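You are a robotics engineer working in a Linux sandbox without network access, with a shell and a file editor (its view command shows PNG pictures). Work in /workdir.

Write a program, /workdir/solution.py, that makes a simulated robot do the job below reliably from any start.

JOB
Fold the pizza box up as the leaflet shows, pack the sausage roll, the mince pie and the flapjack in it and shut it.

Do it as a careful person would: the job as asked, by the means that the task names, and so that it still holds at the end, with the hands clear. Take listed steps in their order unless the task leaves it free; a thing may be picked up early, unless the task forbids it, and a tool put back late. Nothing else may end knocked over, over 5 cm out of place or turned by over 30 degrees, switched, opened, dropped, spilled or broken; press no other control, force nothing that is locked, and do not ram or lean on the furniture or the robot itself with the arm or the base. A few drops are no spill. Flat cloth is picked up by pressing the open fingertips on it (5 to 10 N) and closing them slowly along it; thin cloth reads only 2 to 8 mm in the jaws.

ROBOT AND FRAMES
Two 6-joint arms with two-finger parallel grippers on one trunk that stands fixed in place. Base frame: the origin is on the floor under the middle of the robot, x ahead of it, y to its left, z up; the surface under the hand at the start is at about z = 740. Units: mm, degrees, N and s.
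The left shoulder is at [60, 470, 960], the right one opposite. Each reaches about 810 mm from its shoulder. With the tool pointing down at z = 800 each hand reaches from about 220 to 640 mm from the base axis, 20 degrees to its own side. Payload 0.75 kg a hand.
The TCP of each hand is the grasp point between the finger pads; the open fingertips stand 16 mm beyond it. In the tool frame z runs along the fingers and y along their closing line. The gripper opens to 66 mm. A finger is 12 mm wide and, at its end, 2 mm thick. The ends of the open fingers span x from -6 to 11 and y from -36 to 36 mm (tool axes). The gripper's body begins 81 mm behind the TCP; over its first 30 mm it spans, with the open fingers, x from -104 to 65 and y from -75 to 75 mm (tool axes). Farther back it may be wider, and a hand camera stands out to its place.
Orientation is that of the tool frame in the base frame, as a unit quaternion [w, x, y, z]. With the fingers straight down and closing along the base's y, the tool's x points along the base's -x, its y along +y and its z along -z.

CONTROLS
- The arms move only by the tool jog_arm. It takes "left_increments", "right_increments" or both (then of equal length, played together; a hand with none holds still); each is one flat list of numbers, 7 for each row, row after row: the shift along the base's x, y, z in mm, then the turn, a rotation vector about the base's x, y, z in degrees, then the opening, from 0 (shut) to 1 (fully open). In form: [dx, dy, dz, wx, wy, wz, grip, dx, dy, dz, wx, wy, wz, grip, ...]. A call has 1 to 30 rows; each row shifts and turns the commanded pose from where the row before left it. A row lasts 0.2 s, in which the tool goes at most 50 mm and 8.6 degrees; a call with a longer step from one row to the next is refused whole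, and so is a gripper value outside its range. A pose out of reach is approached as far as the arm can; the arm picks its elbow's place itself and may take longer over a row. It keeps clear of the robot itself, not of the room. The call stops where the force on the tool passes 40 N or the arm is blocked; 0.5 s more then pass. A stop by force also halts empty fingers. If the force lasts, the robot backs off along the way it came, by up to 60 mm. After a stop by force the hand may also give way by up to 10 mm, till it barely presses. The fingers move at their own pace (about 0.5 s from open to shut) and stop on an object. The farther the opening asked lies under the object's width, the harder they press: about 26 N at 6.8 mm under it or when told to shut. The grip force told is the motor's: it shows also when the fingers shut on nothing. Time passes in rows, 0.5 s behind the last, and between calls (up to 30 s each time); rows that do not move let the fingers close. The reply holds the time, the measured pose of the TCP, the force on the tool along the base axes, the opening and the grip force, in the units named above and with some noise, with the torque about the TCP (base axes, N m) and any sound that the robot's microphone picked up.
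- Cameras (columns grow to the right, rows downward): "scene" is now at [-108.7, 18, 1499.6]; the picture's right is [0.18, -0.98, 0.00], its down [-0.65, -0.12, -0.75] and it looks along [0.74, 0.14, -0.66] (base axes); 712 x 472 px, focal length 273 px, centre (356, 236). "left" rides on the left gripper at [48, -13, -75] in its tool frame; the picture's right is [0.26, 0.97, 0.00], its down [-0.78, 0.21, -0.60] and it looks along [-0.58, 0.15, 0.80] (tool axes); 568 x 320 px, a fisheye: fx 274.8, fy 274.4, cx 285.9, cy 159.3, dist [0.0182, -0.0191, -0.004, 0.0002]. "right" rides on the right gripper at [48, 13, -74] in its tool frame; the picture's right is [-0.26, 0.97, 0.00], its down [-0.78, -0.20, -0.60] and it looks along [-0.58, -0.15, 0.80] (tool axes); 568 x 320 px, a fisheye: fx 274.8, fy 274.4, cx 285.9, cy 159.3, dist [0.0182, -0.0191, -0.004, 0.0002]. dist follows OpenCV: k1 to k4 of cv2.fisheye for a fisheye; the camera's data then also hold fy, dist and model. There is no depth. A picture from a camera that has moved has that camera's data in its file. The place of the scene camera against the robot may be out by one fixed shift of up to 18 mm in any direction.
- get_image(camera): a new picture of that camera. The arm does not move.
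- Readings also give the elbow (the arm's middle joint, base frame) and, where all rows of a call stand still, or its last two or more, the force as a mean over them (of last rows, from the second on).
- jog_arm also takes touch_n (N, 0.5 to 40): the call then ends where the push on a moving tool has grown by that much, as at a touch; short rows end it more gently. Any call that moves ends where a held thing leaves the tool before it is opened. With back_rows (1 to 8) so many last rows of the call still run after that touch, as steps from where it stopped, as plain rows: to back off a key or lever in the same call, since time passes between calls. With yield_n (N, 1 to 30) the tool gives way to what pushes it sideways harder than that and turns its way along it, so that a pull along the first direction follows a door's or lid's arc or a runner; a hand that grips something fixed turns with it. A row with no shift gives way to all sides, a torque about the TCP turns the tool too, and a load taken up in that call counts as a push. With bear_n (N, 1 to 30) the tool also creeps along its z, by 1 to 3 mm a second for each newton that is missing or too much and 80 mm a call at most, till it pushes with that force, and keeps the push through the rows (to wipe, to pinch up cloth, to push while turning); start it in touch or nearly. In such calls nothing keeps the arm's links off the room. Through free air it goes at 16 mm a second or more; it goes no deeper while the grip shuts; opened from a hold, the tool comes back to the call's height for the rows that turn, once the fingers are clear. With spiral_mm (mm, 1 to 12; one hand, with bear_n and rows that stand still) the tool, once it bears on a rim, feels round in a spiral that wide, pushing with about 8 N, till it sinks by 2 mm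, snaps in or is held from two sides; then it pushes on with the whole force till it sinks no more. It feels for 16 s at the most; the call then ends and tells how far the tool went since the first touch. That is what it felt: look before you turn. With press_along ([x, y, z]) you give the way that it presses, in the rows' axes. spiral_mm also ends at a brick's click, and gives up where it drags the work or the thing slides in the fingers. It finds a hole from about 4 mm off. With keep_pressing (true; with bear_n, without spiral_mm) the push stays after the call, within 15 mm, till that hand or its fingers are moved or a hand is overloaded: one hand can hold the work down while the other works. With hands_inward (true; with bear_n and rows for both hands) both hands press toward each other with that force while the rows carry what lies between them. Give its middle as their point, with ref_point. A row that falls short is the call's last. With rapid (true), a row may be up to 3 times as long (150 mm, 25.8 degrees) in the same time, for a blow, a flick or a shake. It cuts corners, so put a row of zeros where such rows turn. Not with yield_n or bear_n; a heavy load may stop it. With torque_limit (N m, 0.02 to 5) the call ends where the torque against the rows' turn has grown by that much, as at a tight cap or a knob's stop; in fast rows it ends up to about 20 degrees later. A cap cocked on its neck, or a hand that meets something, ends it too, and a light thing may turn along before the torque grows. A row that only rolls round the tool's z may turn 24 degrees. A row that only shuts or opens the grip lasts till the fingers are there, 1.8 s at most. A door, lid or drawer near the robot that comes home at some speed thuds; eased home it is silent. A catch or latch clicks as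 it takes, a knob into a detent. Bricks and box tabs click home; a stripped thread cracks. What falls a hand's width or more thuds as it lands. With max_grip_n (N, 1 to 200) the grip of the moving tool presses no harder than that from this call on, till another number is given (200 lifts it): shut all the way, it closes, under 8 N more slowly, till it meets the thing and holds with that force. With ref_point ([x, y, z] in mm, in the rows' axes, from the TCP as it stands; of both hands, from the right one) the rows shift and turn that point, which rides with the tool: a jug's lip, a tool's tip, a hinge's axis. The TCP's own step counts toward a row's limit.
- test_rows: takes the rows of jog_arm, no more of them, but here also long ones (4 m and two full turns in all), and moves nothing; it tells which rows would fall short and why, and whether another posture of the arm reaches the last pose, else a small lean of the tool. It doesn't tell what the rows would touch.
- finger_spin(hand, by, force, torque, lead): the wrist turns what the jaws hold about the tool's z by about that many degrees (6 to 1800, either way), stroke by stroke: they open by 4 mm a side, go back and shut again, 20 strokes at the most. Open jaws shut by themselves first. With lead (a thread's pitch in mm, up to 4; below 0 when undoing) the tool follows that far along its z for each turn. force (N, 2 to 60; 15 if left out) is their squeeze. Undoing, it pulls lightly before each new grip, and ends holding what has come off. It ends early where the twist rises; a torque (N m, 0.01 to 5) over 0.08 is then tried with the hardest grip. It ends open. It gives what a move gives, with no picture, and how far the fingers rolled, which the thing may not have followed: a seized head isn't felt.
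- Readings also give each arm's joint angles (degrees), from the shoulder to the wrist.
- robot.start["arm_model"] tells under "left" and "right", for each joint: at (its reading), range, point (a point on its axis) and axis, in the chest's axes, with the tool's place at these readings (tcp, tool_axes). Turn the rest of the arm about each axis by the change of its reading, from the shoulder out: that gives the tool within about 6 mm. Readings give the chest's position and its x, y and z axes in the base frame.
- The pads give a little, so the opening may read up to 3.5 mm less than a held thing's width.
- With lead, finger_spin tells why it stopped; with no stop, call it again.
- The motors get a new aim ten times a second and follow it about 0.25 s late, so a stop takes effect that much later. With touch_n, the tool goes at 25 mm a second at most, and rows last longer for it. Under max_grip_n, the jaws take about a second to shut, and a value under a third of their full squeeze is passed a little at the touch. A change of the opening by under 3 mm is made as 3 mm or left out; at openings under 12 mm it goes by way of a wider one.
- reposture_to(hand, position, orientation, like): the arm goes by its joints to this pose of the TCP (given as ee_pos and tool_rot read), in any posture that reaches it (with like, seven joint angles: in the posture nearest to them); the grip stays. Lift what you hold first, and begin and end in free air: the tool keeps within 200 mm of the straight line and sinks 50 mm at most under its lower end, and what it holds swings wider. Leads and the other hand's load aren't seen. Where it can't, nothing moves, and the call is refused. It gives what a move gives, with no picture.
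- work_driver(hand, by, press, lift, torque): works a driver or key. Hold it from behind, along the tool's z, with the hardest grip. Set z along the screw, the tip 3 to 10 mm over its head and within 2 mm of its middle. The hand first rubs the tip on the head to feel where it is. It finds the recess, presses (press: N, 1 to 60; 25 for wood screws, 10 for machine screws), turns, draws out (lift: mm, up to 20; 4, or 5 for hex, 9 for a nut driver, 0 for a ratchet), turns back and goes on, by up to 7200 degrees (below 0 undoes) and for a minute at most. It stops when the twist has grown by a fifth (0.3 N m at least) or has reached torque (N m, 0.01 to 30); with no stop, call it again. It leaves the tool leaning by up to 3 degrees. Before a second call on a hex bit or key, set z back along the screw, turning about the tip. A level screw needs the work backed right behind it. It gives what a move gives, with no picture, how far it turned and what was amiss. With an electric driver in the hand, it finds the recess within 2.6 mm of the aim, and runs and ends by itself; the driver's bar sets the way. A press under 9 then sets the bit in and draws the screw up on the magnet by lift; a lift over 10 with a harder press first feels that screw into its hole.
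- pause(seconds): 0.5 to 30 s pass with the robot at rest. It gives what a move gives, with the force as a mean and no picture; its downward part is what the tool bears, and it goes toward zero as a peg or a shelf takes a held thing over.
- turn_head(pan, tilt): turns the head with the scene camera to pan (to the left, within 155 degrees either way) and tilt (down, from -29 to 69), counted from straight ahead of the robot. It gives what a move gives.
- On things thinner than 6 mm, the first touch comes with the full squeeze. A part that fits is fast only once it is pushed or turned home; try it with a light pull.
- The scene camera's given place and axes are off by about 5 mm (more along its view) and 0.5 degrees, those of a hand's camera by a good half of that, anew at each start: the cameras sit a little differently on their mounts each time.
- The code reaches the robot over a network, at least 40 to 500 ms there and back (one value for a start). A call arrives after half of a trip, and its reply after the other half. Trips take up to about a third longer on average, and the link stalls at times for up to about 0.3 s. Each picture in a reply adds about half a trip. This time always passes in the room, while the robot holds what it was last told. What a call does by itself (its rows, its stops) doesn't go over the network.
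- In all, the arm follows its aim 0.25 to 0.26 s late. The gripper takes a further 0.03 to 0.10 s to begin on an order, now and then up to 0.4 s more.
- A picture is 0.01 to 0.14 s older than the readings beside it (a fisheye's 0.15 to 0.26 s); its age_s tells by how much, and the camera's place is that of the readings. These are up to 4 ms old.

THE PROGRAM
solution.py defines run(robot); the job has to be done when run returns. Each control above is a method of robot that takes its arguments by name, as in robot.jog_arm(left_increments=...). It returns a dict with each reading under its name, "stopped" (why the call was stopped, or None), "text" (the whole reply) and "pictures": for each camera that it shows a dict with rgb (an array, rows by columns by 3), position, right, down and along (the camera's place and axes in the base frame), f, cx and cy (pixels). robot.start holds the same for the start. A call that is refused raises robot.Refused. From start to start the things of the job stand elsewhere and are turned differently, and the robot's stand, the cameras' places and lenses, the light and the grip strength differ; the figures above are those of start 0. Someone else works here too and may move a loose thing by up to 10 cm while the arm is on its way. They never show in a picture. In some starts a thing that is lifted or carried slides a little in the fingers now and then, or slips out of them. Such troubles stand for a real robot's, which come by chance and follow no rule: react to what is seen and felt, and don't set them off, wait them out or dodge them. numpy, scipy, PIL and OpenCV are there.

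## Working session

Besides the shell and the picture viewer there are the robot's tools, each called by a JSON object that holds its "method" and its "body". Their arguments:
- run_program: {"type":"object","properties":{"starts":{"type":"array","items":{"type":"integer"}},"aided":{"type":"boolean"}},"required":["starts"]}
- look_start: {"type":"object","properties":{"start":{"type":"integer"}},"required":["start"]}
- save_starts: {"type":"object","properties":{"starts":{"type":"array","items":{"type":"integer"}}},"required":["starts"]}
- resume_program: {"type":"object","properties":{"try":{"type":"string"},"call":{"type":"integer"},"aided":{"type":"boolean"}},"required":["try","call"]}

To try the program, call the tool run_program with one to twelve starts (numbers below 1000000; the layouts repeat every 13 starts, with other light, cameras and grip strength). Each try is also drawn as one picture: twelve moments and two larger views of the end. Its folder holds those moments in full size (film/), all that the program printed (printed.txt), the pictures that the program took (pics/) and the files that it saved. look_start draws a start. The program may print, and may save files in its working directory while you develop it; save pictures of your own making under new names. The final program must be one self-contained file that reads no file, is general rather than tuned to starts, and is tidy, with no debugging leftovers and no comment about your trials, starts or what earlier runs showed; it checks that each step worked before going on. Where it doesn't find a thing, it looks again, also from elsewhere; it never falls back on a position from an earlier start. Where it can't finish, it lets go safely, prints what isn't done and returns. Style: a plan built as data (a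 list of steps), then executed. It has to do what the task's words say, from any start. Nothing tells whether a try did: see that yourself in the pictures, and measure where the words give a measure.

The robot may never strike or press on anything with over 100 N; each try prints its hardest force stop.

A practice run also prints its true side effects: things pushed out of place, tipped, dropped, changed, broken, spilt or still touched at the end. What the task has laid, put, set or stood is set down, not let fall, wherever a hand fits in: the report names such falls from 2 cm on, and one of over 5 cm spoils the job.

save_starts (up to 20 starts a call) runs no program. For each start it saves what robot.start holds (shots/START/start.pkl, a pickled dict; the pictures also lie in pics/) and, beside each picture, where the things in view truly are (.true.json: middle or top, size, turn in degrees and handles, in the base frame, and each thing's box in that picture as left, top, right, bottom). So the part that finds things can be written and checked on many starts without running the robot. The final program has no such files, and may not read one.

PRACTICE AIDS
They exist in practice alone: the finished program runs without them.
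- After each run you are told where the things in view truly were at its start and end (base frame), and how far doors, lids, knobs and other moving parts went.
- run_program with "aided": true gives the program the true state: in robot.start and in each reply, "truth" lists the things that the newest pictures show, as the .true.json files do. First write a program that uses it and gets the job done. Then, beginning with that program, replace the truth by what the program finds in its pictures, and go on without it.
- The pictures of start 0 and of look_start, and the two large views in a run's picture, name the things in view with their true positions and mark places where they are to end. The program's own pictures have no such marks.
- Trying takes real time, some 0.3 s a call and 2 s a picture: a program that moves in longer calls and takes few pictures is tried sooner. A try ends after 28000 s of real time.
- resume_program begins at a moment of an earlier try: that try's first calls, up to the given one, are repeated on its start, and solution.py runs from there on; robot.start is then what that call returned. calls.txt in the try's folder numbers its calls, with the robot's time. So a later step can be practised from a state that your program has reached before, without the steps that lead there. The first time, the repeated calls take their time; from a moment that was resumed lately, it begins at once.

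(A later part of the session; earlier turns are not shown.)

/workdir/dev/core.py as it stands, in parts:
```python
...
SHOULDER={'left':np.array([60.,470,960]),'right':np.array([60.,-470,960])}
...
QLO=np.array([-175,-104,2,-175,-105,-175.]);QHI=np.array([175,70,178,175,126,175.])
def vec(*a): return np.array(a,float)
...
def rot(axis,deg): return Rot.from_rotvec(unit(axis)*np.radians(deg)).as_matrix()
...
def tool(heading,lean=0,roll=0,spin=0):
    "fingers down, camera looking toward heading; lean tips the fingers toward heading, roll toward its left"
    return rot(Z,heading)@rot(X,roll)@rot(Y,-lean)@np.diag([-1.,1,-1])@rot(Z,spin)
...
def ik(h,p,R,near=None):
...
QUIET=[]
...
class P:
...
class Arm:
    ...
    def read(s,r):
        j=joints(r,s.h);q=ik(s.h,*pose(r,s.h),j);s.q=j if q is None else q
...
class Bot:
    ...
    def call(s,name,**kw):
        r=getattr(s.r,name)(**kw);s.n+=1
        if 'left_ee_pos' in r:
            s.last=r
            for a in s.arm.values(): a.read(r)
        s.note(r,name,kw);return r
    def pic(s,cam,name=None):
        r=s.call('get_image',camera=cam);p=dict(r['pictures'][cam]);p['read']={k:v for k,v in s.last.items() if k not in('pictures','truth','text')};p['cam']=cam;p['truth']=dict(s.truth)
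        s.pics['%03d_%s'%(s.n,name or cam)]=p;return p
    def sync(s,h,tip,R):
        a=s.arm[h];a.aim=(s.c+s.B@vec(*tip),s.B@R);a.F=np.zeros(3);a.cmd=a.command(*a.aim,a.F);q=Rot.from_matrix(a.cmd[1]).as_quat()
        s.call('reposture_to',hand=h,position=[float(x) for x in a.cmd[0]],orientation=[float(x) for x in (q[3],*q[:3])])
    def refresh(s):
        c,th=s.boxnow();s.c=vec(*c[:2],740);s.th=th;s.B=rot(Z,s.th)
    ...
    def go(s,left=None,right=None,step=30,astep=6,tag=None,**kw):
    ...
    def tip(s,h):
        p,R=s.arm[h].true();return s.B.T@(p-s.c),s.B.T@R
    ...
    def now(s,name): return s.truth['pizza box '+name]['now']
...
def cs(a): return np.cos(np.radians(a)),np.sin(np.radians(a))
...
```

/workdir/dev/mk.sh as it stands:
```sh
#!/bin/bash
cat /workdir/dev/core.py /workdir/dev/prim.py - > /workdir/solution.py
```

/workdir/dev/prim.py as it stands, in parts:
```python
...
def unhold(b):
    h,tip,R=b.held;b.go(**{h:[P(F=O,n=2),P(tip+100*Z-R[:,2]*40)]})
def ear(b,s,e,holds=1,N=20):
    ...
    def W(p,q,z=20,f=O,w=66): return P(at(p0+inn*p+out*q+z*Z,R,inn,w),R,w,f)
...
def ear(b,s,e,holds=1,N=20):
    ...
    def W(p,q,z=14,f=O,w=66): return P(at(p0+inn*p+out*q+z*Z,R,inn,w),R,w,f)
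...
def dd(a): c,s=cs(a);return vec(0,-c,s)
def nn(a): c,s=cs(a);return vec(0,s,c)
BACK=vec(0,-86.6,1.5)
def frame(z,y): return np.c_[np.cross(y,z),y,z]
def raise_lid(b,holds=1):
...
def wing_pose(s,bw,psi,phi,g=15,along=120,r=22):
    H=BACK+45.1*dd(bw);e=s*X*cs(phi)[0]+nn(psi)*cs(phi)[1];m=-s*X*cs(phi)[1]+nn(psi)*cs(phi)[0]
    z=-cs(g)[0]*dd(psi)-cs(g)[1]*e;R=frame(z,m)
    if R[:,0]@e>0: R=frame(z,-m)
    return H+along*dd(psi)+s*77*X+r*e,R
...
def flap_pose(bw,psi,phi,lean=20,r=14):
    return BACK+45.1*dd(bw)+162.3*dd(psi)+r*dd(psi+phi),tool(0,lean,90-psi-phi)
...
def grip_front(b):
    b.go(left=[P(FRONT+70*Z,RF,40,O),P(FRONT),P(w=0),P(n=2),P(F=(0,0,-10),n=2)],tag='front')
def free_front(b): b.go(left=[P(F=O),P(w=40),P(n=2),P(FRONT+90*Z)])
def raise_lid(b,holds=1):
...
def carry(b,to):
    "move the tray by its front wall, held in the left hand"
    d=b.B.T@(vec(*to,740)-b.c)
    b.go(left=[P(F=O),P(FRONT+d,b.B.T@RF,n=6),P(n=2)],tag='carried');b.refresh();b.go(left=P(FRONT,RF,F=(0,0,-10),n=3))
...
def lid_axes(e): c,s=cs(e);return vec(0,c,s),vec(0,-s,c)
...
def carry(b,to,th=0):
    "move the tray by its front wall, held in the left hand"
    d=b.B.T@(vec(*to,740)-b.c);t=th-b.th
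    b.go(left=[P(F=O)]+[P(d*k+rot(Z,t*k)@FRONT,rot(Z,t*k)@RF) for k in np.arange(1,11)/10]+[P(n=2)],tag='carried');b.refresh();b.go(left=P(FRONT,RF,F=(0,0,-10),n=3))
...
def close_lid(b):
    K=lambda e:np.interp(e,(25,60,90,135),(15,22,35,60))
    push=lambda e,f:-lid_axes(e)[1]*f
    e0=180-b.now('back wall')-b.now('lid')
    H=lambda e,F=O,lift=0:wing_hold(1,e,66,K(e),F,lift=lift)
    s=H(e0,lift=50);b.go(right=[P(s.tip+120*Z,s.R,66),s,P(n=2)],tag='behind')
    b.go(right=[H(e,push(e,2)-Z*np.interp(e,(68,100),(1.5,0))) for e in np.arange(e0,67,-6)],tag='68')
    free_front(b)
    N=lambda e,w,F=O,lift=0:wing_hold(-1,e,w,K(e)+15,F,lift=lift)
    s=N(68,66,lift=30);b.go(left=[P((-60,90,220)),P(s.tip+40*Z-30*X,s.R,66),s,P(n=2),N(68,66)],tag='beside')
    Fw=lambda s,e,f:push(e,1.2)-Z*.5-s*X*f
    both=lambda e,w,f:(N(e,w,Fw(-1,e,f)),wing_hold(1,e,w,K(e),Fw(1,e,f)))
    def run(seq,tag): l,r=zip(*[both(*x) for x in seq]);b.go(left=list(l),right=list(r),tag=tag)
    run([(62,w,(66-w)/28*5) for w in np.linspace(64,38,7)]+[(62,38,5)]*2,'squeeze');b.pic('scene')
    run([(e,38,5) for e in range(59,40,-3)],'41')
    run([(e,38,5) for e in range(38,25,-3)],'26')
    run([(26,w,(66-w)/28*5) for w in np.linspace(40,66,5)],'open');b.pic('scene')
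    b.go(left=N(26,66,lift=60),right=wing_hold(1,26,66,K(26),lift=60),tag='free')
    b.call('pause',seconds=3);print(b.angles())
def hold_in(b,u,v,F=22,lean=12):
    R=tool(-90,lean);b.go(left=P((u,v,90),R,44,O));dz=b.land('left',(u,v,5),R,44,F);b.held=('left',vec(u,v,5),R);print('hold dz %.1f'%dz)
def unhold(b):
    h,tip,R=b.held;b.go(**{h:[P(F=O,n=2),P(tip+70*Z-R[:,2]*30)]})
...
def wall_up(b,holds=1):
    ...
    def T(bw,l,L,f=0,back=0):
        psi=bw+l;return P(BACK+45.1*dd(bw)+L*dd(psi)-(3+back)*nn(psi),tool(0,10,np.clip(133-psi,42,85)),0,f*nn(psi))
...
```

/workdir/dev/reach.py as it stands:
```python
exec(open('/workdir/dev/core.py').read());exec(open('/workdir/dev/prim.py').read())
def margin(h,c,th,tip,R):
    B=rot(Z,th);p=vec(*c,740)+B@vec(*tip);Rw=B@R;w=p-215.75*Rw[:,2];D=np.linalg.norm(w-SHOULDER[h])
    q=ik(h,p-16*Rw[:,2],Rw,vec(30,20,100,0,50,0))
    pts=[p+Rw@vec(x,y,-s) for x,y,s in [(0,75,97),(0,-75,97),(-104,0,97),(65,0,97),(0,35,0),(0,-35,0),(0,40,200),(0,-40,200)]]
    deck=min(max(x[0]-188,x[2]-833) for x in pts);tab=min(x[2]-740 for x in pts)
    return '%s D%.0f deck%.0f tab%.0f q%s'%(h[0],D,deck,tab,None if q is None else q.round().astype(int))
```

```bash
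cd /workdir; cat >> dev/prim.py <<'E'
def lid_state(b):
    "back wall angle and lid direction from whatever the truth lists"
    for cam in ('right','scene','left'):
        r=b.call('get_image',camera=cam);t={x['name'][10:]:x for x in r['truth']};L=lambda p:b.B.T@(vec(*p)-b.c)
        bw=t['back wall']['now'] if 'back wall' in t else None
        if bw is None and 'lid' in t: p=L(t['lid']['pivot'])-BACK;bw=np.degrees(np.arctan2(p[2],-p[1]))
        if 'lid' in t and bw is not None: return bw,bw+t['lid']['now']
        if 'lid flap' in t:
            p=L(t['lid flap']['pivot'])-BACK;r=np.hypot(p[1],p[2]);a=np.degrees(np.arctan2(p[2],-p[1]))
            if bw is None: bw=b.now('back wall')
            p=p-45.1*dd(bw);return bw,np.degrees(np.arctan2(p[2],-p[1]))
    print('   stale lid');return b.now('back wall'),b.now('back wall')+b.now('lid')
def wing(b,s,top=115,holds=0):
    bw,psi=lid_state(b);W=lambda phi,w,back=0:(lambda p,R:P(p-back*R[:,2],R,w,O))(*wing_pose(s,bw,psi,phi,22))
    b.go(right=[W(60,66,90),W(40,66,60),P(n=2),W(40,66)]);b.go(right=[P(w=0),P(n=2)],tag='grip %.0f %.0f'%(bw,psi))
    b.go(right=[W(a,0) for a in np.linspace(50,top,8)],tag='turn')
    for _ in range(holds): b.call('pause',seconds=30)
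    b.go(right=[W(a,0) for a in (top-15,top-30,60)]+[P(w=40),P(n=2),W(60,40,80)],tag='off')
def flap(b,top=110,holds=0):
    bw,psi=lid_state(b);W=lambda phi,w,back=0,low=0:(lambda p,R:P(p-back*R[:,2],R,w,O))(*flap_pose(bw-low,psi-low,phi))
    b.go(right=[W(0,66,60),W(0,66)]);b.go(right=[P(w=0),P(n=2)],tag='grip %.0f %.0f'%(bw,psi))
    b.go(right=[W(a,0,0,a/8*(psi-30)/15) for a in range(10,top+1,10)],tag='turn')
    for _ in range(holds): b.call('pause',seconds=30)
    b.go(right=[W(top-25,0,0,psi-40),W(60,0,0,5)]+[P(w=40),P(n=2),W(60,40,70)],tag='off')
E
sed -i "s/e0=180-b.now('back wall')-b.now('lid')/e0=180-lid_state(b)[1]/" dev/prim.py
dev/mk.sh <<'E'
QUIET+=['front wall','left side','right side','left front ear','right front ear']
def exp(b):
    b.sync('right',(-20,-200,150),tool(80,20));b.sync('left',(0,100,150),tool(0,10));b.refresh()
    grip_front(b);carry(b,(385,27));free_front(b);b.refresh()
    for s in (-1,1): hold_in(b,-s*35,25);ear(b,s,-1,1,130);b.go(right=P((0,-230,150),tool(70,20)));unhold(b)
    b.go(right=P((0,-260,150),tool(0,10)));b.refresh();grip_front(b);b.refresh()
    raise_lid(b);b.refresh();bw,psi=lid_state(b)
    print('MARK',b.n,b.c,b.th,bw,psi)
    if bw<15: return
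    wall_up(b);b.pic('scene');b.refresh()
    wing(b,1);wing(b,-1);flap(b);b.pic('scene');b.refresh()
    b.go(right=P((0,-330,260),tool(45,20)));carry(b,(385,-5),-40)
    print('MARK',b.n,b.c,b.th)
    close_lid(b)
    print('MARK',b.n,b.c,b.th)
E
```

```text
(no output)
```

{"method": "resume_program", "body": {"try": "034_start4", "call": 92, "aided": true}}

```text
start 4: the program ran to its end; ended at 565 s after 30 calls; force stops 0; side effects: bake box front is still touched; bake box inner is still touched; picture: runs/043_start4/film.png
truly, at the start (base frame, mm): pizza box middle [397.0, -62.0, 742.0], turned 180.0 degrees; sausage roll middle [317.0, 378.0, 759.0], turned -167.0 degrees; pizza box inside top [397.0, -63.0, 743.0], turned 180.0 degrees; mince pie middle [330.0, 294.0, 759.0], turned -171.0 degrees; flapjack middle [343.0, 210.0, 757.0], turned -176.0 degrees; pizza box right front ear middle [294.0, 51.0, 742.0], turned to 0.0 degrees (shut 90.0, open 0.0); pizza box right side middle [293.0, -61.0, 742.0], turned to -0.0 degrees (shut 90.0, open 0.0); pizza box front wall middle [398.0, 48.0, 742.0], turned to -0.0 degrees (shut 90.0, open 0.0); pizza box wall top middle [398.0, 74.0, 742.0], turned to 0.0 degrees (shut 90.0, open 0.0); pizza box inner wall middle [398.0, 99.0, 742.0], turned to 0.0 degrees (shut 90.0, open 0.0); slate board middle [330.0, 294.0, 744.0], turned -171.0 degrees; pizza box right back ear middle [293.0, -170.0, 742.0], turned to -0.0 degrees (shut 90.0, open 0.0); pizza box back wall middle [397.0, -171.0, 742.0], turned to -0.0 degrees (shut 90.0, open 0.0); pizza box left front ear middle [502.0, 49.0, 742.0], turned to 0.0 degrees (shut 90.0, open 0.0); pizza box left side middle [501.0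, -62.0, 742.0], turned to -0.0 degrees (shut 90.0, open 0.0); pizza box left back ear middle [501.0, -171.0, 742.0], turned to -0.0 degrees (shut 90.0, open 0.0)
truly, at the end (base frame, mm): pizza box middle [381.0, 44.0, 741.0], turned -179.0 degrees; sausage roll middle [317.0, 378.0, 759.0], turned -167.0 degrees; pizza box inside top [381.0, 42.0, 743.0], turned -179.0 degrees; mince pie middle [330.0, 294.0, 759.0], turned -171.0 degrees; flapjack middle [343.0, 210.0, 757.0], turned -176.0 degrees; pizza box inner wall middle [380.0, 124.0, 765.0], turned to 99.7 degrees (shut 90.0, open 0.0); pizza box front wall middle [380.0, 130.0, 764.0], turned to 89.9 degrees (shut 90.0, open 0.0); pizza box wall top middle [380.0, 127.0, 787.0], turned to 80.8 degrees (shut 90.0, open 0.0); pizza box right front ear middle [326.0, 126.0, 765.0], turned to 89.6 degrees (shut 90.0, open 0.0); pizza box left front ear middle [433.0, 128.0, 765.0], turned to 89.6 degrees (shut 90.0, open 0.0); pizza box lid flap middle [387.0, -238.0, 856.0], turned to 1.5 degrees (shut 90.0, open 0.0); pizza box right side middle [299.0, 42.0, 764.0], turned to 88.8 degrees (shut 90.0, open 0.0); pizza box left side middle [463.0, 45.0, 764.0], turned to 88.8 degrees (shut 90.0, open 0.0); pizza box right back ear middle [326.0, -36.0, 764.0], turned to 101.1 degrees (shut 90.0, open 0.0); slate board middle [330.0, 294.0, 744.0], turned -171.0 degrees; pizza box left back ear middle [439.0, -37.0, 764.0], turned to 93.3 degrees (shut 90.0, open 0.0)
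truly, parts that move: pizza box right front ear turns from 90 (shut) to 0 (open) degrees: 0 at the start, 0 to 89.9 on the way, 89.6 at the end; pizza box right side turns from 90 (shut) to 0 (open) degrees: -0 at the start, -0 to 88.8 on the way, 88.8 at the end; pizza box front wall turns from 90 (shut) to 0 (open) degrees: -0 at the start, -0 to 90 on the way, 89.9 at the end; pizza box wall top turns from 90 (shut) to 0 (open) degrees: 0 at the start, 0 to 80.9 on the way, 80.8 at the end; pizza box inner wall turns from 90 (shut) to 0 (open) degrees: 0 at the start, 0 to 100 on the way, 99.7 at the end; pizza box right back ear turns from 90 (shut) to 0 (open) degrees: -0 at the start, -11.1 to 168.4 on the way, 101.1 at the end; pizza box back wall turns from 90 (shut) to 0 (open) degrees: -0 at the start, -0.4 to 0.1 on the way, 0 at the end; pizza box left front ear turns from 90 (shut) to 0 (open) degrees: 0 at the start, 0 to 89.6 on the way, 89.6 at the end
#3 front l [ 0.4 83.1 15.1] e [ 0.4 -0.2  1.1] F [ 1 -1 16] w 8.4 32.8 box 1,1,2 +0° t0 rbe=-11
#4 carried l [-22.  164.5  16.3] e [ 1.  -2.3  2.3] F [ 6 -7 -4] w 8.4 33.0 box -22,86,2 +1° t0 
hold dz 6.1
#9 beside r [ -90.  -123.    13.3] e [ 0.9 -1.8 -0.9] F [-2 -4  3] w 40.2 0.0 box 0,0,1 +0° t0 lbe=-1 rbe=-11
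#10 ear r [-32.3 -61.9  16.2] e [-2.3  1.3  2. ] F [-2 -9  3] w 39.9 0.1 box 0,0,1 +0° t0 lbe=-1 rbe=162
     box -1,-0,1 +0° t0 lbe=-1 rbe=168
#12 off r [ -27.8 -138.1   65.6] e [ 0.2  0.1 -0.6] F [ 5  6 -6] w 40.2 0.1 box -1,-0,1 +0° t0 lbe=-1 rbe=101
hold dz -0.5
#17 beside r [  90.4 -121.4   14.4] e [-0.5 -0.2  0.2] F [-9 -6  4] w 40.2 0.1 box -3,-0,1 +1° t0 lbe=-1 llw=1 rbe=101
#18 ear r [ 33.2 -65.8  15. ] e [ 3.1 -2.6  0.8] F [-7 -8  4] w 39.9 0.1 box -2,1,1 +2° t0 lbe=145 llw=1 rbe=101
     box -2,1,1 +2° t0 lbe=156 llw=1 rbe=101
#20 off r [  28.1 -137.7   66.5] e [0.2 0.5 0.4] F [ 7  6 -5] w 40.2 0.1 box -2,1,1 +2° t0 lbe=93 llw=1 rbe=101
#24 front l [ 1.3 81.7 14.9] e [ 1.3 -1.6  0.9] F [ 2 -3 14] w 8.4 33.2 box 0,3,2 +0° t0 lbe=93 rbe=101
#25 tipped l [ 0.3 85.4 15.3] e [ 0.3 -0.9  0.6] F [ 6 -6 -2] w 8.4 33.3 box -1,6,18 +0° t11 lbe=93 rbe=101
#25 tipped r [   1.1 -337.1  114.2] e [ 1.1 -0.4  0.8] F [ 1 -1  4] w 66.0 0.0 box -1,6,18 +0° t11 lbe=93 rbe=101
#26 under r [  -1.7 -276.1   43.8] e [-1.7  0.7 -0.6] F [-5 -2  2] w 66.0 0.0 box -1,7,19 +0° t11 llw=1 l=-3 rbe=101
#27 lowered l [ 1.1 85.5 14.8] e [1.1 2.2 0.8] F [-3  6 17] w 8.4 33.3 box 0,7,1 +0° t0 llw=1 l=6 rbe=101
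#27 lowered r [   0.9 -275.2   42.9] e [ 0.9 -2.4 -0.9] F [-4 -5  3] w 66.0 0.1 box 0,7,1 +0° t0 llw=1 l=6 rbe=101
#28 up r [ -1.2 -37.8 236.7] e [-1.2  1.6 -0.1] F [-6 -9 -1] w 66.0 0.2 box 0,7,2 +0° t0 llw=1 l=14 lf=2 rbe=101
#29 off r [  -1.2 -287.4  205.5] e [-1.2  0.4 -1.2] F [ 1  0 -5] w 66.0 0.0 box 0,7,1 +0° t0 lbe=93 l=2 lf=2 rbe=101
MARK 30 [381.  44. 740.] 1.072881419087551 0.0 37.66755864369268
```

```bash
cd /workdir; cat $(ls -d runs/* | tail -1)/printed.txt | cut -c1-200 | tail -n +14 | head -n -26
```

```text
(no output)
```

```bash
cd /workdir; cat >> dev/prim.py <<'E'
def lid_state(b):
    "back wall angle and lid direction from whatever the truth lists"
    l=b.now('lid') if 'pizza box lid' in b.truth else 2
    for cam in ('right','scene','left'):
        r=b.call('get_image',camera=cam);t={x['name'][10:]:x for x in r['truth']};L=lambda p:b.B.T@(vec(*p)-b.c)-BACK
        if 'lid' in t:
            p=L(t['lid']['pivot']);l=t['lid']['now'];q=L(t['lid']['centre']);a=np.degrees(np.arctan2(q[2],-q[1]))-l*.64;return a,a+l
        if 'lid flap' in t:
            p=L(t['lid flap']['pivot']);a=np.degrees(np.arctan2(p[2],-p[1]))-l*.78;return a,a+l
    raise SystemExit('no lid')
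def restart(b,left=(0,100,150),RL=tool(0,10),right=(0,-330,260),RR=tool(0,10)):
    b.go(left=[P(w=44),P(n=2),P(b.tip('left')[0]+90*Z)]);b.refresh();b.sync('left',left,RL);b.sync('right',right,RR);b.refresh()
E
dev/mk.sh <<'E'
QUIET+=['front wall','left side','right side','left front ear','right front ear']
def exp(b):
    restart(b);grip_front(b);b.refresh()
    wing(b,1);wing(b,-1);flap(b);b.pic('scene');b.refresh()
    b.go(right=P((0,-330,260),tool(45,20)));carry(b,(385,-5),-40)
    print('MARK',b.n,b.c,b.th,lid_state(b))
    close_lid(b)
    print('MARK',b.n,b.c,b.th,lid_state(b))
E
```

```text
(no output)
```

{"method": "resume_program", "body": {"try": "043_start4", "call": 121, "aided": true}}

```text
start 4: the program ran to its end; ended at 643 s after 33 calls; force stops 0; side effects: none; picture: runs/044_start4/film.png
truly, at the start (base frame, mm): pizza box middle [397.0, -62.0, 742.0], turned 180.0 degrees; sausage roll middle [317.0, 378.0, 759.0], turned -167.0 degrees; pizza box inside top [397.0, -63.0, 743.0], turned 180.0 degrees; mince pie middle [330.0, 294.0, 759.0], turned -171.0 degrees; flapjack middle [343.0, 210.0, 757.0], turned -176.0 degrees; pizza box right front ear middle [294.0, 51.0, 742.0], turned to 0.0 degrees (shut 90.0, open 0.0); pizza box right side middle [293.0, -61.0, 742.0], turned to -0.0 degrees (shut 90.0, open 0.0); pizza box front wall middle [398.0, 48.0, 742.0], turned to -0.0 degrees (shut 90.0, open 0.0); pizza box wall top middle [398.0, 74.0, 742.0], turned to 0.0 degrees (shut 90.0, open 0.0); pizza box inner wall middle [398.0, 99.0, 742.0], turned to 0.0 degrees (shut 90.0, open 0.0); slate board middle [330.0, 294.0, 744.0], turned -171.0 degrees; pizza box right back ear middle [293.0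, -170.0, 742.0], turned to -0.0 degrees (shut 90.0, open 0.0); pizza box back wall middle [397.0, -171.0, 742.0], turned to -0.0 degrees (shut 90.0, open 0.0); pizza box left front ear middle [502.0, 49.0, 742.0], turned to 0.0 degrees (shut 90.0, open 0.0); pizza box left side middle [501.0, -62.0, 742.0], turned to -0.0 degrees (shut 90.0, open 0.0); pizza box left back ear middle [501.0, -171.0, 742.0], turned to -0.0 degrees (shut 90.0, open 0.0)
truly, at the end (base frame, mm): pizza box middle [405.0, -9.0, 741.0], turned 150.0 degrees; sausage roll middle [317.0, 378.0, 759.0], turned -167.0 degrees; pizza box inside top [404.0, -10.0, 743.0], turned 150.0 degrees; mince pie middle [330.0, 294.0, 759.0], turned -171.0 degrees; flapjack middle [343.0, 210.0, 757.0], turned -176.0 degrees; pizza box left side middle [476.0, -50.0, 764.0], turned to 88.8 degrees (shut 90.0, open 0.0); pizza box right side middle [334.0, 32.0, 764.0], turned to 88.8 degrees (shut 90.0, open 0.0); pizza box wall top middle [447.0, 63.0, 787.0], turned to 80.2 degrees (shut 90.0, open 0.0); pizza box left front ear middle [493.0, 36.0, 765.0], turned to 89.6 degrees (shut 90.0, open 0.0); pizza box right front ear middle [401.0, 90.0, 765.0], turned to 89.6 degrees (shut 90.0, open 0.0); pizza box inner wall middle [445.0, 60.0, 765.0], turned to 98.7 degrees (shut 90.0, open 0.0); pizza box front wall middle [449.0, 66.0, 764.0], turned to 89.4 degrees (shut 90.0, open 0.0); pizza box left back ear middle [412.0, -108.0, 764.0], turned to 93.2 degrees (shut 90.0, open 0.0); pizza box right back ear middle [316.0, -48.0, 764.0], turned to 101.0 degrees (shut 90.0, open 0.0); pizza box back wall middle [350.0, -102.0, 749.0], turned to 20.6 degrees (shut 90.0, open 0.0); pizza box left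 lid wing middle [377.0, -228.0, 801.0], turned to 56.3 degrees (shut 90.0, open 0.0)
truly, parts that move: pizza box right front ear turns from 90 (shut) to 0 (open) degrees: 0 at the start, 0 to 89.9 on the way, 89.6 at the end; pizza box right side turns from 90 (shut) to 0 (open) degrees: -0 at the start, -0 to 88.8 on the way, 88.8 at the end; pizza box front wall turns from 90 (shut) to 0 (open) degrees: -0 at the start, -0 to 90 on the way, 89.4 at the end; pizza box wall top turns from 90 (shut) to 0 (open) degrees: 0 at the start, 0 to 80.9 on the way, 80.2 at the end; pizza box inner wall turns from 90 (shut) to 0 (open) degrees: 0 at the start, 0 to 100 on the way, 98.7 at the end; pizza box right back ear turns from 90 (shut) to 0 (open) degrees: -0 at the start, -11.1 to 168.4 on the way, 101 at the end; pizza box back wall turns from 90 (shut) to 0 (open) degrees: -0 at the start, -0.4 to 28.1 on the way, 20.6 at the end; pizza box left front ear turns from 90 (shut) to 0 (open) degrees: 0 at the start, 0 to 89.6 on the way, 89.6 at the end
  -5.2 150.8  98.4  23.1 177. ]
  JOINT LIMIT right [ 39.7   5.  144.6 107.6  22.  175.7]
  #13 right hand out of reach, approached as far as the arm can: row 1 (row 1: joint 6 at its end (1 is at the shoulder); short by 19.0 mm and 1.0 degrees)
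#13 turn r [-110.1 -269.8  137.6] e [0. 0. 0.] F [-2 -4  2] w 0.0 25.6 box -1,-1,2 +0° t0 l=1 lf=1 rbe=101
#14 off r [-103.4 -274.2  153.5] e [-0.4  1.  -1.7] F [ 6  4 -4] w 39.9 0.0 box -1,-1,2 +0° t0 lf=1 rbe=101
#17 grip 24 24 r [  -1.1 -286.9   90.8] e [-1.1  1.4 -1.9] F [-2 -3  4] w 1.8 33.1 box -1,-1,1 +0° t0 llw=56 lf=2 rbe=101
#18 turn r [  -0.8 -257.6  110.8] e [-0.8 -1.1 -1.7] F [-5 -9  3] w 1.8 32.9 box 1,-1,1 +1° t0 llw=56 l=3 lf=109 rbe=101
#19 off r [ -22.9 -282.8  164.9] e [ 1.1  0.6 -1.5] F [ 0  0 -5] w 39.9 0.0 box 0,0,2 +1° t0 lf=54 rbe=101
#22 carried l [66.2 14.2 14.5] e [7.3 5.3 0.5] F [-4  6  1] w 9.0 33.1 box 23,-58,2 -32° t0 bw=21 lbe=93 llw=56 lf=54 rbe=101
MARK 23 [405.  -9. 740.] -30.334463324857467 (np.float64(20.595471165299507), np.float64(20.795471165299507))
  JOINT LIMIT right [  11.7    5.   147.4  111.8   60.4 -177.4]
  JOINT LIMIT right [ 10.9  10.6 146.3 112.4  67.6 175.4]
  #26 right hand out of reach, approached as far as the arm can: row 13 (row 13: joint 6 at its end (1 is at the shoulder); short by 8.0 mm and 6.0 degrees)
#26 behind r [  84.  -214.2  199.2] e [0. 0. 0.] F [-1 -1  4] w 59.7 0.1 box 0,0,1 +0° t0 lbe=93 llw=56 lf=54 rbe=101
  JOINT LIMIT right [ 18.8  21.2 133.2 107.   60.5 176. ]
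  JOINT LIMIT right [  19.9   19.   132.   104.6   56.6 -179.1]
  #27 right hand out of reach, approached as far as the arm can: row 1 (row 1: joint 6 at its end (1 is at the shoulder); short by 26.0 mm and 6.0 degrees)
#27 68 r [  84.1 -214.6  199.1] e [0. 0. 0.] F [-3 -1  3] w 65.7 0.0 box 0,0,1 +0° t0 lbe=93 llw=56 lf=54 rbe=101
#30 beside l [-69.4 -25.1 147.5] e [1.6 1.  1.4] F [ 9 -8 -2] w 65.7 0.1 box 0,0,1 +0° t0 bw=21 lbe=93 llw=56 lf=54 rbe=101
#31 squeeze l [-52.8 -13.5 144.3] e [ 7.2 10.1  0.9] F [-8  6 -1] w 38.1 0.0 box 0,0,1 +0° t0 bw=21 lbe=93 llw=56 rbe=101
#31 squeeze r [ 39.7 -19.8 140. ] e [-20.3   3.8  -3.3] F [ 7 14 -3] w 37.8 0.1 box 0,0,1 +0° t0 bw=21 lbe=93 llw=56 rbe=101
#33 41 l [-53.8  15.6 116.1] e [6.2 8.7 1.8] F [10 -6 -3] w 38.1 0.0 box 0,0,1 +0° t0 bw=21 lbe=93 llw=56 rbe=101
#33 41 r [ 37.1  10.  110.4] e [-22.9   3.1  -3.9] F [ -6 -16   1] w 37.8 0.1 box 0,0,1 +0° t0 bw=21 lbe=93 llw=56 rbe=101
EXIT UNREACHABLE right [465.  -25.2 838.9]
```

```bash
cd /workdir; cat $(ls -d runs/* | tail -1)/printed.txt | cut -c1-200 | head -n -22
```

```text
#4 front l [ 0.4 82.2 14. ] e [ 0.4 -1.1 -0. ] F [ 0  0 14] w 8.4 33.0 box 0,4,1 +0° t0 bw=28 lbe=93 lf=1 rbe=101
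#7 grip 28 29 r [  93.4 -224.1   92.3] e [-0.5  0.3 -1. ] F [1 0 2] w 1.8 33.2 box 0,0,1 +0° t0 llw=37 l=2 lf=1 rbe=101
#8 turn r [  67.1 -217.7   99.3] e [-0.6  3.9  0.9] F [ 9  6 -4] w 1.8 33.5 box -2,-1,2 -1° t0 llw=113 l=2 lf=1 rbe=101
#9 off r [ 102.7 -275.8  155.8] e [-0.3 -1.6 -0.6] F [ 1  0 -6] w 39.9 0.0 box -1,-1,2 +0° t0 llw=56 lf=1 rbe=101
  JOINT LIMIT right [ 33.  -10.5 154.1  93.8  24.4 177.8]
  #11 right hand out of reach, approached as far as the arm can: row 14 (row 14: joint 6 at its end (1 is at the shoulder); short by 5.0 mm and 2.0 degrees)
#12 grip 27 29 r [-109.7 -271.3  141.7] e [-1.2  0.5 -0.7] F [0 2 1] w 0.0 26.0 box -1,-1,2 +0° t0 l=1 lf=1 rbe=101
  JOINT LIMIT right [ 35.6  -5.2 150.8  98.4  23.1 177. ]
  JOINT LIMIT right [ 39.7   5.  144.6 107.6  22.  175.7]
```

```bash
cd /workdir; cat >> dev/prim.py <<'E'
def wing_pose(s,bw,psi,phi,g=15,along=120,r=22,flip=False):
    H=BACK+45.1*dd(bw);e=s*X*cs(phi)[0]+nn(psi)*cs(phi)[1];m=-s*X*cs(phi)[1]+nn(psi)*cs(phi)[0]
    z=-cs(g)[0]*dd(psi)-cs(g)[1]*e;R=frame(z,m)
    if (R[:,0]@e>0)!=flip: R=frame(z,-m)
    return H+along*dd(psi)+s*77*X+r*e,R
def wing_hold(s,e,w,kappa,F=O,u=45,L=120,rho=32,lift=0,bw=82):
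    d,o=lid_axes(e);y=s*X*cs(rho)[0]-o*cs(rho)[1];z=(-o*cs(rho)[0]-s*X*cs(rho)[1])*cs(kappa)[0]-d*cs(kappa)[1]
    R=frame(z,y)
    if R[:,0]@d*s>0: R=frame(z,-y)
    return P(BACK+45.1*dd(bw)+L*d+(1.5+lift)*o+s*u*X+y*w/2,R,w,F)
E
python3 - <<'E'
exec(open('/workdir/dev/reach.py').read())
def scan(h,c,th,poses):
    "best wrist branch along a list of poses: (joint margin, min |q5|, max reach, first q)"
    B=rot(Z,th);out=[]
    for br in (vec(30,20,100,0,60,0),vec(30,20,100,180,-60,180),vec(30,20,100,-180,-60,-180)):
        q=br;qs=[];D=0
        for tip,R in poses:
            p=vec(*c,740)+B@vec(*tip);Rw=B@R;D=max(D,np.linalg.norm(p-215.75*Rw[:,2]-SHOULDER[h]));q=ik(h,p-16*Rw[:,2],Rw,q)
            if q is None: return 'unreach %.0f'%D
            qs.append(q)
        qs=np.array(qs);jump=np.abs(np.diff(qs,axis=0)).max()
        out.append((round(min((qs-QLO).min(),(QHI-qs).min())),round(np.abs(qs[:,4]).min()),round(D),round(jump)))
    return max(out,key=lambda o:min(o[0],o[1],100-o[3]))
for c in ((385,30),(400,0),(400,-57)):
  for psi in (25,40,55):
    print(c,psi,'flap',scan('right',c,0,[flap_pose(psi-a/8*(psi-30)/15,psi-a/8*(psi-30)/15,a) for a in range(0,126,10)]))
    for s in (1,-1):
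        print('   wing',s,*[(g,int(f),scan('right',c,0,[wing_pose(s,psi,psi,a,g,flip=f) for a in range(40,121,10)])) for g in (10,30,50) for f in (False,True)])
print()
for c,th in (((345,-40),0),((360,-30),-10),((375,-20),-20)):
    for kr in (10,25):
        r=[wing_hold(1,e,42,kr+(e-25)*.2) for e in range(70,-1,-7)]
        for kl in (15,30):
            l=[wing_hold(-1,e,42,kl*e/40) for e in range(70,-1,-7)]
            print(c,th,kr,kl,scan('right',c,th,[(p.tip,p.R) for p in r]),scan('left',c,th,[(p.tip,p.R) for p in l]))
E
```

```text
(385, 30) 25 flap (26, 16, 491, 47)
   wing 1 (10, 0, (29, 52, 457, 13)) (10, 1, (29, 52, 457, 13)) (30, 0, (23, 29, 518, 21)) (30, 1, (23, 29, 518, 21)) (50, 0, (11, 17, 578, 13)) (50, 1, (11, 17, 578, 13))
   wing -1 (10, 0, (30, 49, 293, 14)) (10, 1, (30, 49, 293, 14)) (30, 0, (25, 20, 345, 32)) (30, 1, (22, 20, 345, 32)) (50, 0, (29, 11, 403, 61)) (50, 1, (11, 11, 403, 302))
(385, 30) 40 flap (26, 20, 491, 34)
   wing 1 (10, 0, (36, 43, 475, 13)) (10, 1, (36, 43, 475, 13)) (30, 0, (25, 32, 544, 10)) (30, 1, (25, 32, 544, 10)) (50, 0, 'unreach 607') (50, 1, 'unreach 607')
   wing -1 (10, 0, (37, 28, 325, 17)) (10, 1, (37, 28, 325, 17)) (30, 0, (37, 4, 392, 29)) (30, 1, (37, 4, 392, 29)) (50, 0, (43, 32, 456, 20)) (50, 1, (-5, 32, 456, 352))
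(385, 30) 55 flap (26, 23, 491, 23)
   wing 1 (10, 0, (35, 48, 515, 11)) (10, 1, (22, 48, 515, 11)) (30, 0, (17, 51, 586, 8)) (30, 1, (11, 51, 586, 8)) (50, 0, 'unreach 649') (50, 1, 'unreach 649')
   wing -1 (10, 0, (52, 28, 386, 11)) (10, 1, (36, 28, 386, 11)) (30, 0, (49, 33, 456, 7)) (30, 1, (22, 33, 456, 7)) (50, 0, (30, 53, 520, 10)) (50, 1, (16, 53, 520, 10))
(400, 0) 25 flap (29, 19, 473, 38)
   wing 1 (10, 0, (27, 55, 467, 13)) (10, 1, (27, 55, 467, 13)) (30, 0, (21, 32, 526, 20)) (30, 1, (21, 32, 526, 20)) (50, 0, (9, 18, 583, 13)) (50, 1, (9, 18, 583, 13))
   wing -1 (10, 0, (31, 51, 300, 14)) (10, 1, (31, 51, 300, 14)) (30, 0, (24, 24, 348, 30)) (30, 1, (24, 24, 348, 30)) (50, 0, (25, 8, 402, 93)) (50, 1, (23, 8, 402, 151))
(400, 0) 40 flap (29, 24, 473, 30)
   wing 1 (10, 0, (35, 46, 481, 13)) (10, 1, (35, 46, 481, 13)) (30, 0, (24, 33, 548, 11)) (30, 1, (24, 33, 548, 11)) (50, 0, 'unreach 609') (50, 1, 'unreach 609')
   wing -1 (10, 0, (36, 33, 325, 16)) (10, 1, (36, 33, 325, 16)) (30, 0, (34, 4, 389, 29)) (30, 1, (34, 4, 389, 29)) (50, 0, (39, 28, 450, 23)) (50, 1, (-5, 28, 450, 353))
(400, 0) 55 flap (29, 27, 473, 22)
   wing 1 (10, 0, (35, 49, 516, 11)) (10, 1, (25, 49, 516, 11)) (30, 0, (17, 50, 586, 8)) (30, 1, (15, 50, 586, 8)) (50, 0, 'unreach 647') (50, 1, 'unreach 647')
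   wing -1 (10, 0, (49, 30, 379, 12)) (10, 1, (41, 30, 379, 12)) (30, 0, (51, 30, 448, 7)) (30, 1, (26, 30, 448, 7)) (50, 0, (32, 49, 509, 10)) (50, 1, (20, 49, 509, 10))
(400, -57) 25 flap (35, 23, 428, 36)
   wing 1 (10, 0, (28, 60, 463, 13)) (10, 1, (28, 60, 463, 13)) (30, 0, (18, 37, 518, 19)) (30, 1, (23, 37, 518, 19)) (50, 0, (13, 18, 570, 15)) (50, 1, (13, 18, 570, 15))
   wing -1 (10, 0, (29, 56, 293, 14)) (10, 1, (29, 56, 293, 14)) (30, 0, (19, 31, 334, 26)) (30, 1, (19, 31, 334, 26)) (50, 0, (17, 6, 380, 16)) (50, 1, (17, 6, 380, 16))
(400, -57) 40 flap (35, 27, 428, 24)
   wing 1 (10, 0, (36, 50, 470, 13)) (10, 1, (36, 50, 470, 13)) (30, 0, (27, 34, 533, 13)) (30, 1, (27, 34, 533, 13)) (50, 0, (11, 34, 590, 11)) (50, 1, (11, 34, 590, 11))
   wing -1 (10, 0, (32, 40, 308, 15)) (10, 1, (32, 40, 308, 15)) (30, 0, (20, 10, 365, 41)) (30, 1, (27, 10, 365, 41)) (50, 0, (29, 23, 420, 28)) (50, 1, (-5, 23, 420, 353))
(400, -57) 55 flap (35, 31, 428, 18)
   wing 1 (10, 0, (39, 50, 497, 11)) (10, 1, (32, 50, 497, 11)) (30, 0, (25, 47, 564, 8)) (30, 1, (22, 47, 564, 8)) (50, 0, 'unreach 622') (50, 1, 'unreach 622')
   wing -1 (10, 0, (42, 33, 351, 13)) (10, 1, (42, 33, 351, 13)) (30, 0, (42, 27, 415, 7)) (30, 1, (33, 27, 415, 7)) (50, 0, (36, 45, 473, 11)) (50, 1, (23, 45, 473, 11))

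(345, -40) 0 10 15 unreach 611 unreach 690
(345, -40) 0 10 30 unreach 611 unreach 633
(345, -40) 0 25 15 unreach 608 unreach 690
(345, -40) 0 25 30 unreach 608 unreach 633
(360, -30) -10 10 15 unreach 619 unreach 648
(360, -30) -10 10 30 unreach 619 (12, 43, 601, 20)
(360, -30) -10 25 15 unreach 622 unreach 648
(360, -30) -10 25 30 unreach 622 (12, 43, 601, 20)
(375, -20) -20 10 15 unreach 611 (5, 32, 602, 21)
(375, -20) -20 10 30 unreach 611 (25, 32, 568, 11)
(375, -20) -20 25 15 unreach 616 (5, 32, 602, 21)
(375, -20) -20 25 30 unreach 616 (25, 32, 568, 11)
```

```bash
cd /workdir; cat >> dev/reach.py <<'E'
def scan(h,c,th,poses):
    "along a list of poses, wrist unflipped: joint margin, least q5, most reach, largest jump"
    B=rot(Z,th);qs=[];D=0
    for x in poses:
        tip,R=(x.tip,x.R) if isinstance(x,P) else x
        p=vec(*c,740)+B@vec(*tip);Rw=B@R;D=max(D,np.linalg.norm(p-215.75*Rw[:,2]-SHOULDER[h]));qs.append(ik(h,p-16*Rw[:,2],Rw))
    if D>605: return 'unreach %.0f'%D
    qs=np.array(qs);m=np.minimum(qs-QLO,QHI-qs).min(0)
    return 'm%.0f/j%d q5 %.0f D%.0f J%.0f'%(m.min(),m.argmin()+1,qs[:,4].min(),D,np.abs(np.diff(qs,axis=0)).max())
E
python3 - <<'E'
exec(open('/workdir/dev/reach.py').read())
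for c in ((385,30),):
  for psi in (25,40,55):
    print(c,psi,'flap',scan('right',c,0,[flap_pose(psi-a/8*(psi-30)/15,psi-a/8*(psi-30)/15,a) for a in range(0,126,10)]))
    for s in (1,-1):
        print('   wing',s,*[(g,int(f),scan('right',c,0,[wing_pose(s,psi,psi,a,g,flip=f) for a in range(40,121,10)])) for g in (12,) for f in (False,True)])
for c,th in (((345,-30),0),((360,-15),-10),((375,-10),-20),((385,0),-25)):
    for lr in (25,40):
        r=[wing_hold(1,e,42,e-lr) for e in range(70,-1,-7)]
        print(c,th,'right',lr,scan('right',c,th,r),'|',scan('right',c,th,[wing_hold(1,e,66,e-np.interp(e,(70,150),(lr,68)),rho=np.interp(e,(70,130),(32,0))) for e in range(155,60,-7)]))
    for ll in (-10,0,10):
        l=[wing_hold(-1,e,42,e-ll) for e in range(63,-1,-7)]
        print('      left',ll,scan('left',c,th,l))
E
```

```text
(385, 30) 25 flap m26/j2 q5 16 D491 J47
   wing 1 (12, 0, 'm9/j6 q5 50 D463 J14') (12, 1, 'm28/j2 q5 50 D463 J14')
   wing -1 (12, 0, 'm-0/j6 q5 46 D298 J345') (12, 1, 'm29/j3 q5 46 D298 J15')
(385, 30) 40 flap m26/j2 q5 20 D491 J34
   wing 1 (12, 0, 'm35/j2 q5 41 D482 J13') (12, 1, 'm35/j2 q5 41 D482 J13')
   wing -1 (12, 0, 'm-4/j6 q5 25 D332 J19') (12, 1, 'm37/j3 q5 25 D332 J19')
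(385, 30) 55 flap m26/j2 q5 23 D491 J23
   wing 1 (12, 0, 'm34/j2 q5 47 D522 J10') (12, 1, 'm21/j6 q5 47 D522 J10')
   wing -1 (12, 0, 'm52/j3 q5 27 D393 J11') (12, 1, 'm34/j6 q5 27 D393 J11')
(345, -30) 0 right 25 m1/j2 q5 83 D601 J7 | m20/j2 q5 56 D576 J12
(345, -30) 0 right 40 m11/j2 q5 68 D569 J4 | m22/j2 q5 59 D558 J10
      left -10 m32/j2 q5 38 D537 J10
      left 0 m27/j2 q5 52 D561 J9
      left 10 m19/j2 q5 67 D586 J11
(360, -15) -10 right 25 m5/j2 q5 76 D593 J6 | m19/j6 q5 46 D566 J12
(360, -15) -10 right 40 m14/j2 q5 59 D555 J4 | m19/j6 q5 50 D541 J10
      left -10 m37/j2 q5 26 D516 J12
      left 0 m33/j2 q5 41 D533 J8
      left 10 m28/j2 q5 55 D552 J8
(375, -10) -20 right 25 m10/j2 q5 67 D578 J6 | m9/j6 q5 36 D549 J14
(375, -10) -20 right 40 m17/j2 q5 51 D535 J4 | m9/j6 q5 40 D518 J10
      left -10 m39/j2 q5 17 D508 J16
      left 0 m36/j2 q5 31 D518 J10
      left 10 m32/j2 q5 45 D529 J8
(385, 0) -25 right 25 m10/j2 q5 64 D576 J6 | m5/j6 q5 29 D547 J17
(385, 0) -25 right 40 m18/j2 q5 47 D531 J4 | m5/j6 q5 34 D512 J12
      left -10 m40/j2 q5 11 D501 J20
      left 0 m38/j2 q5 25 D505 J11
      left 10 m34/j2 q5 39 D513 J8
```

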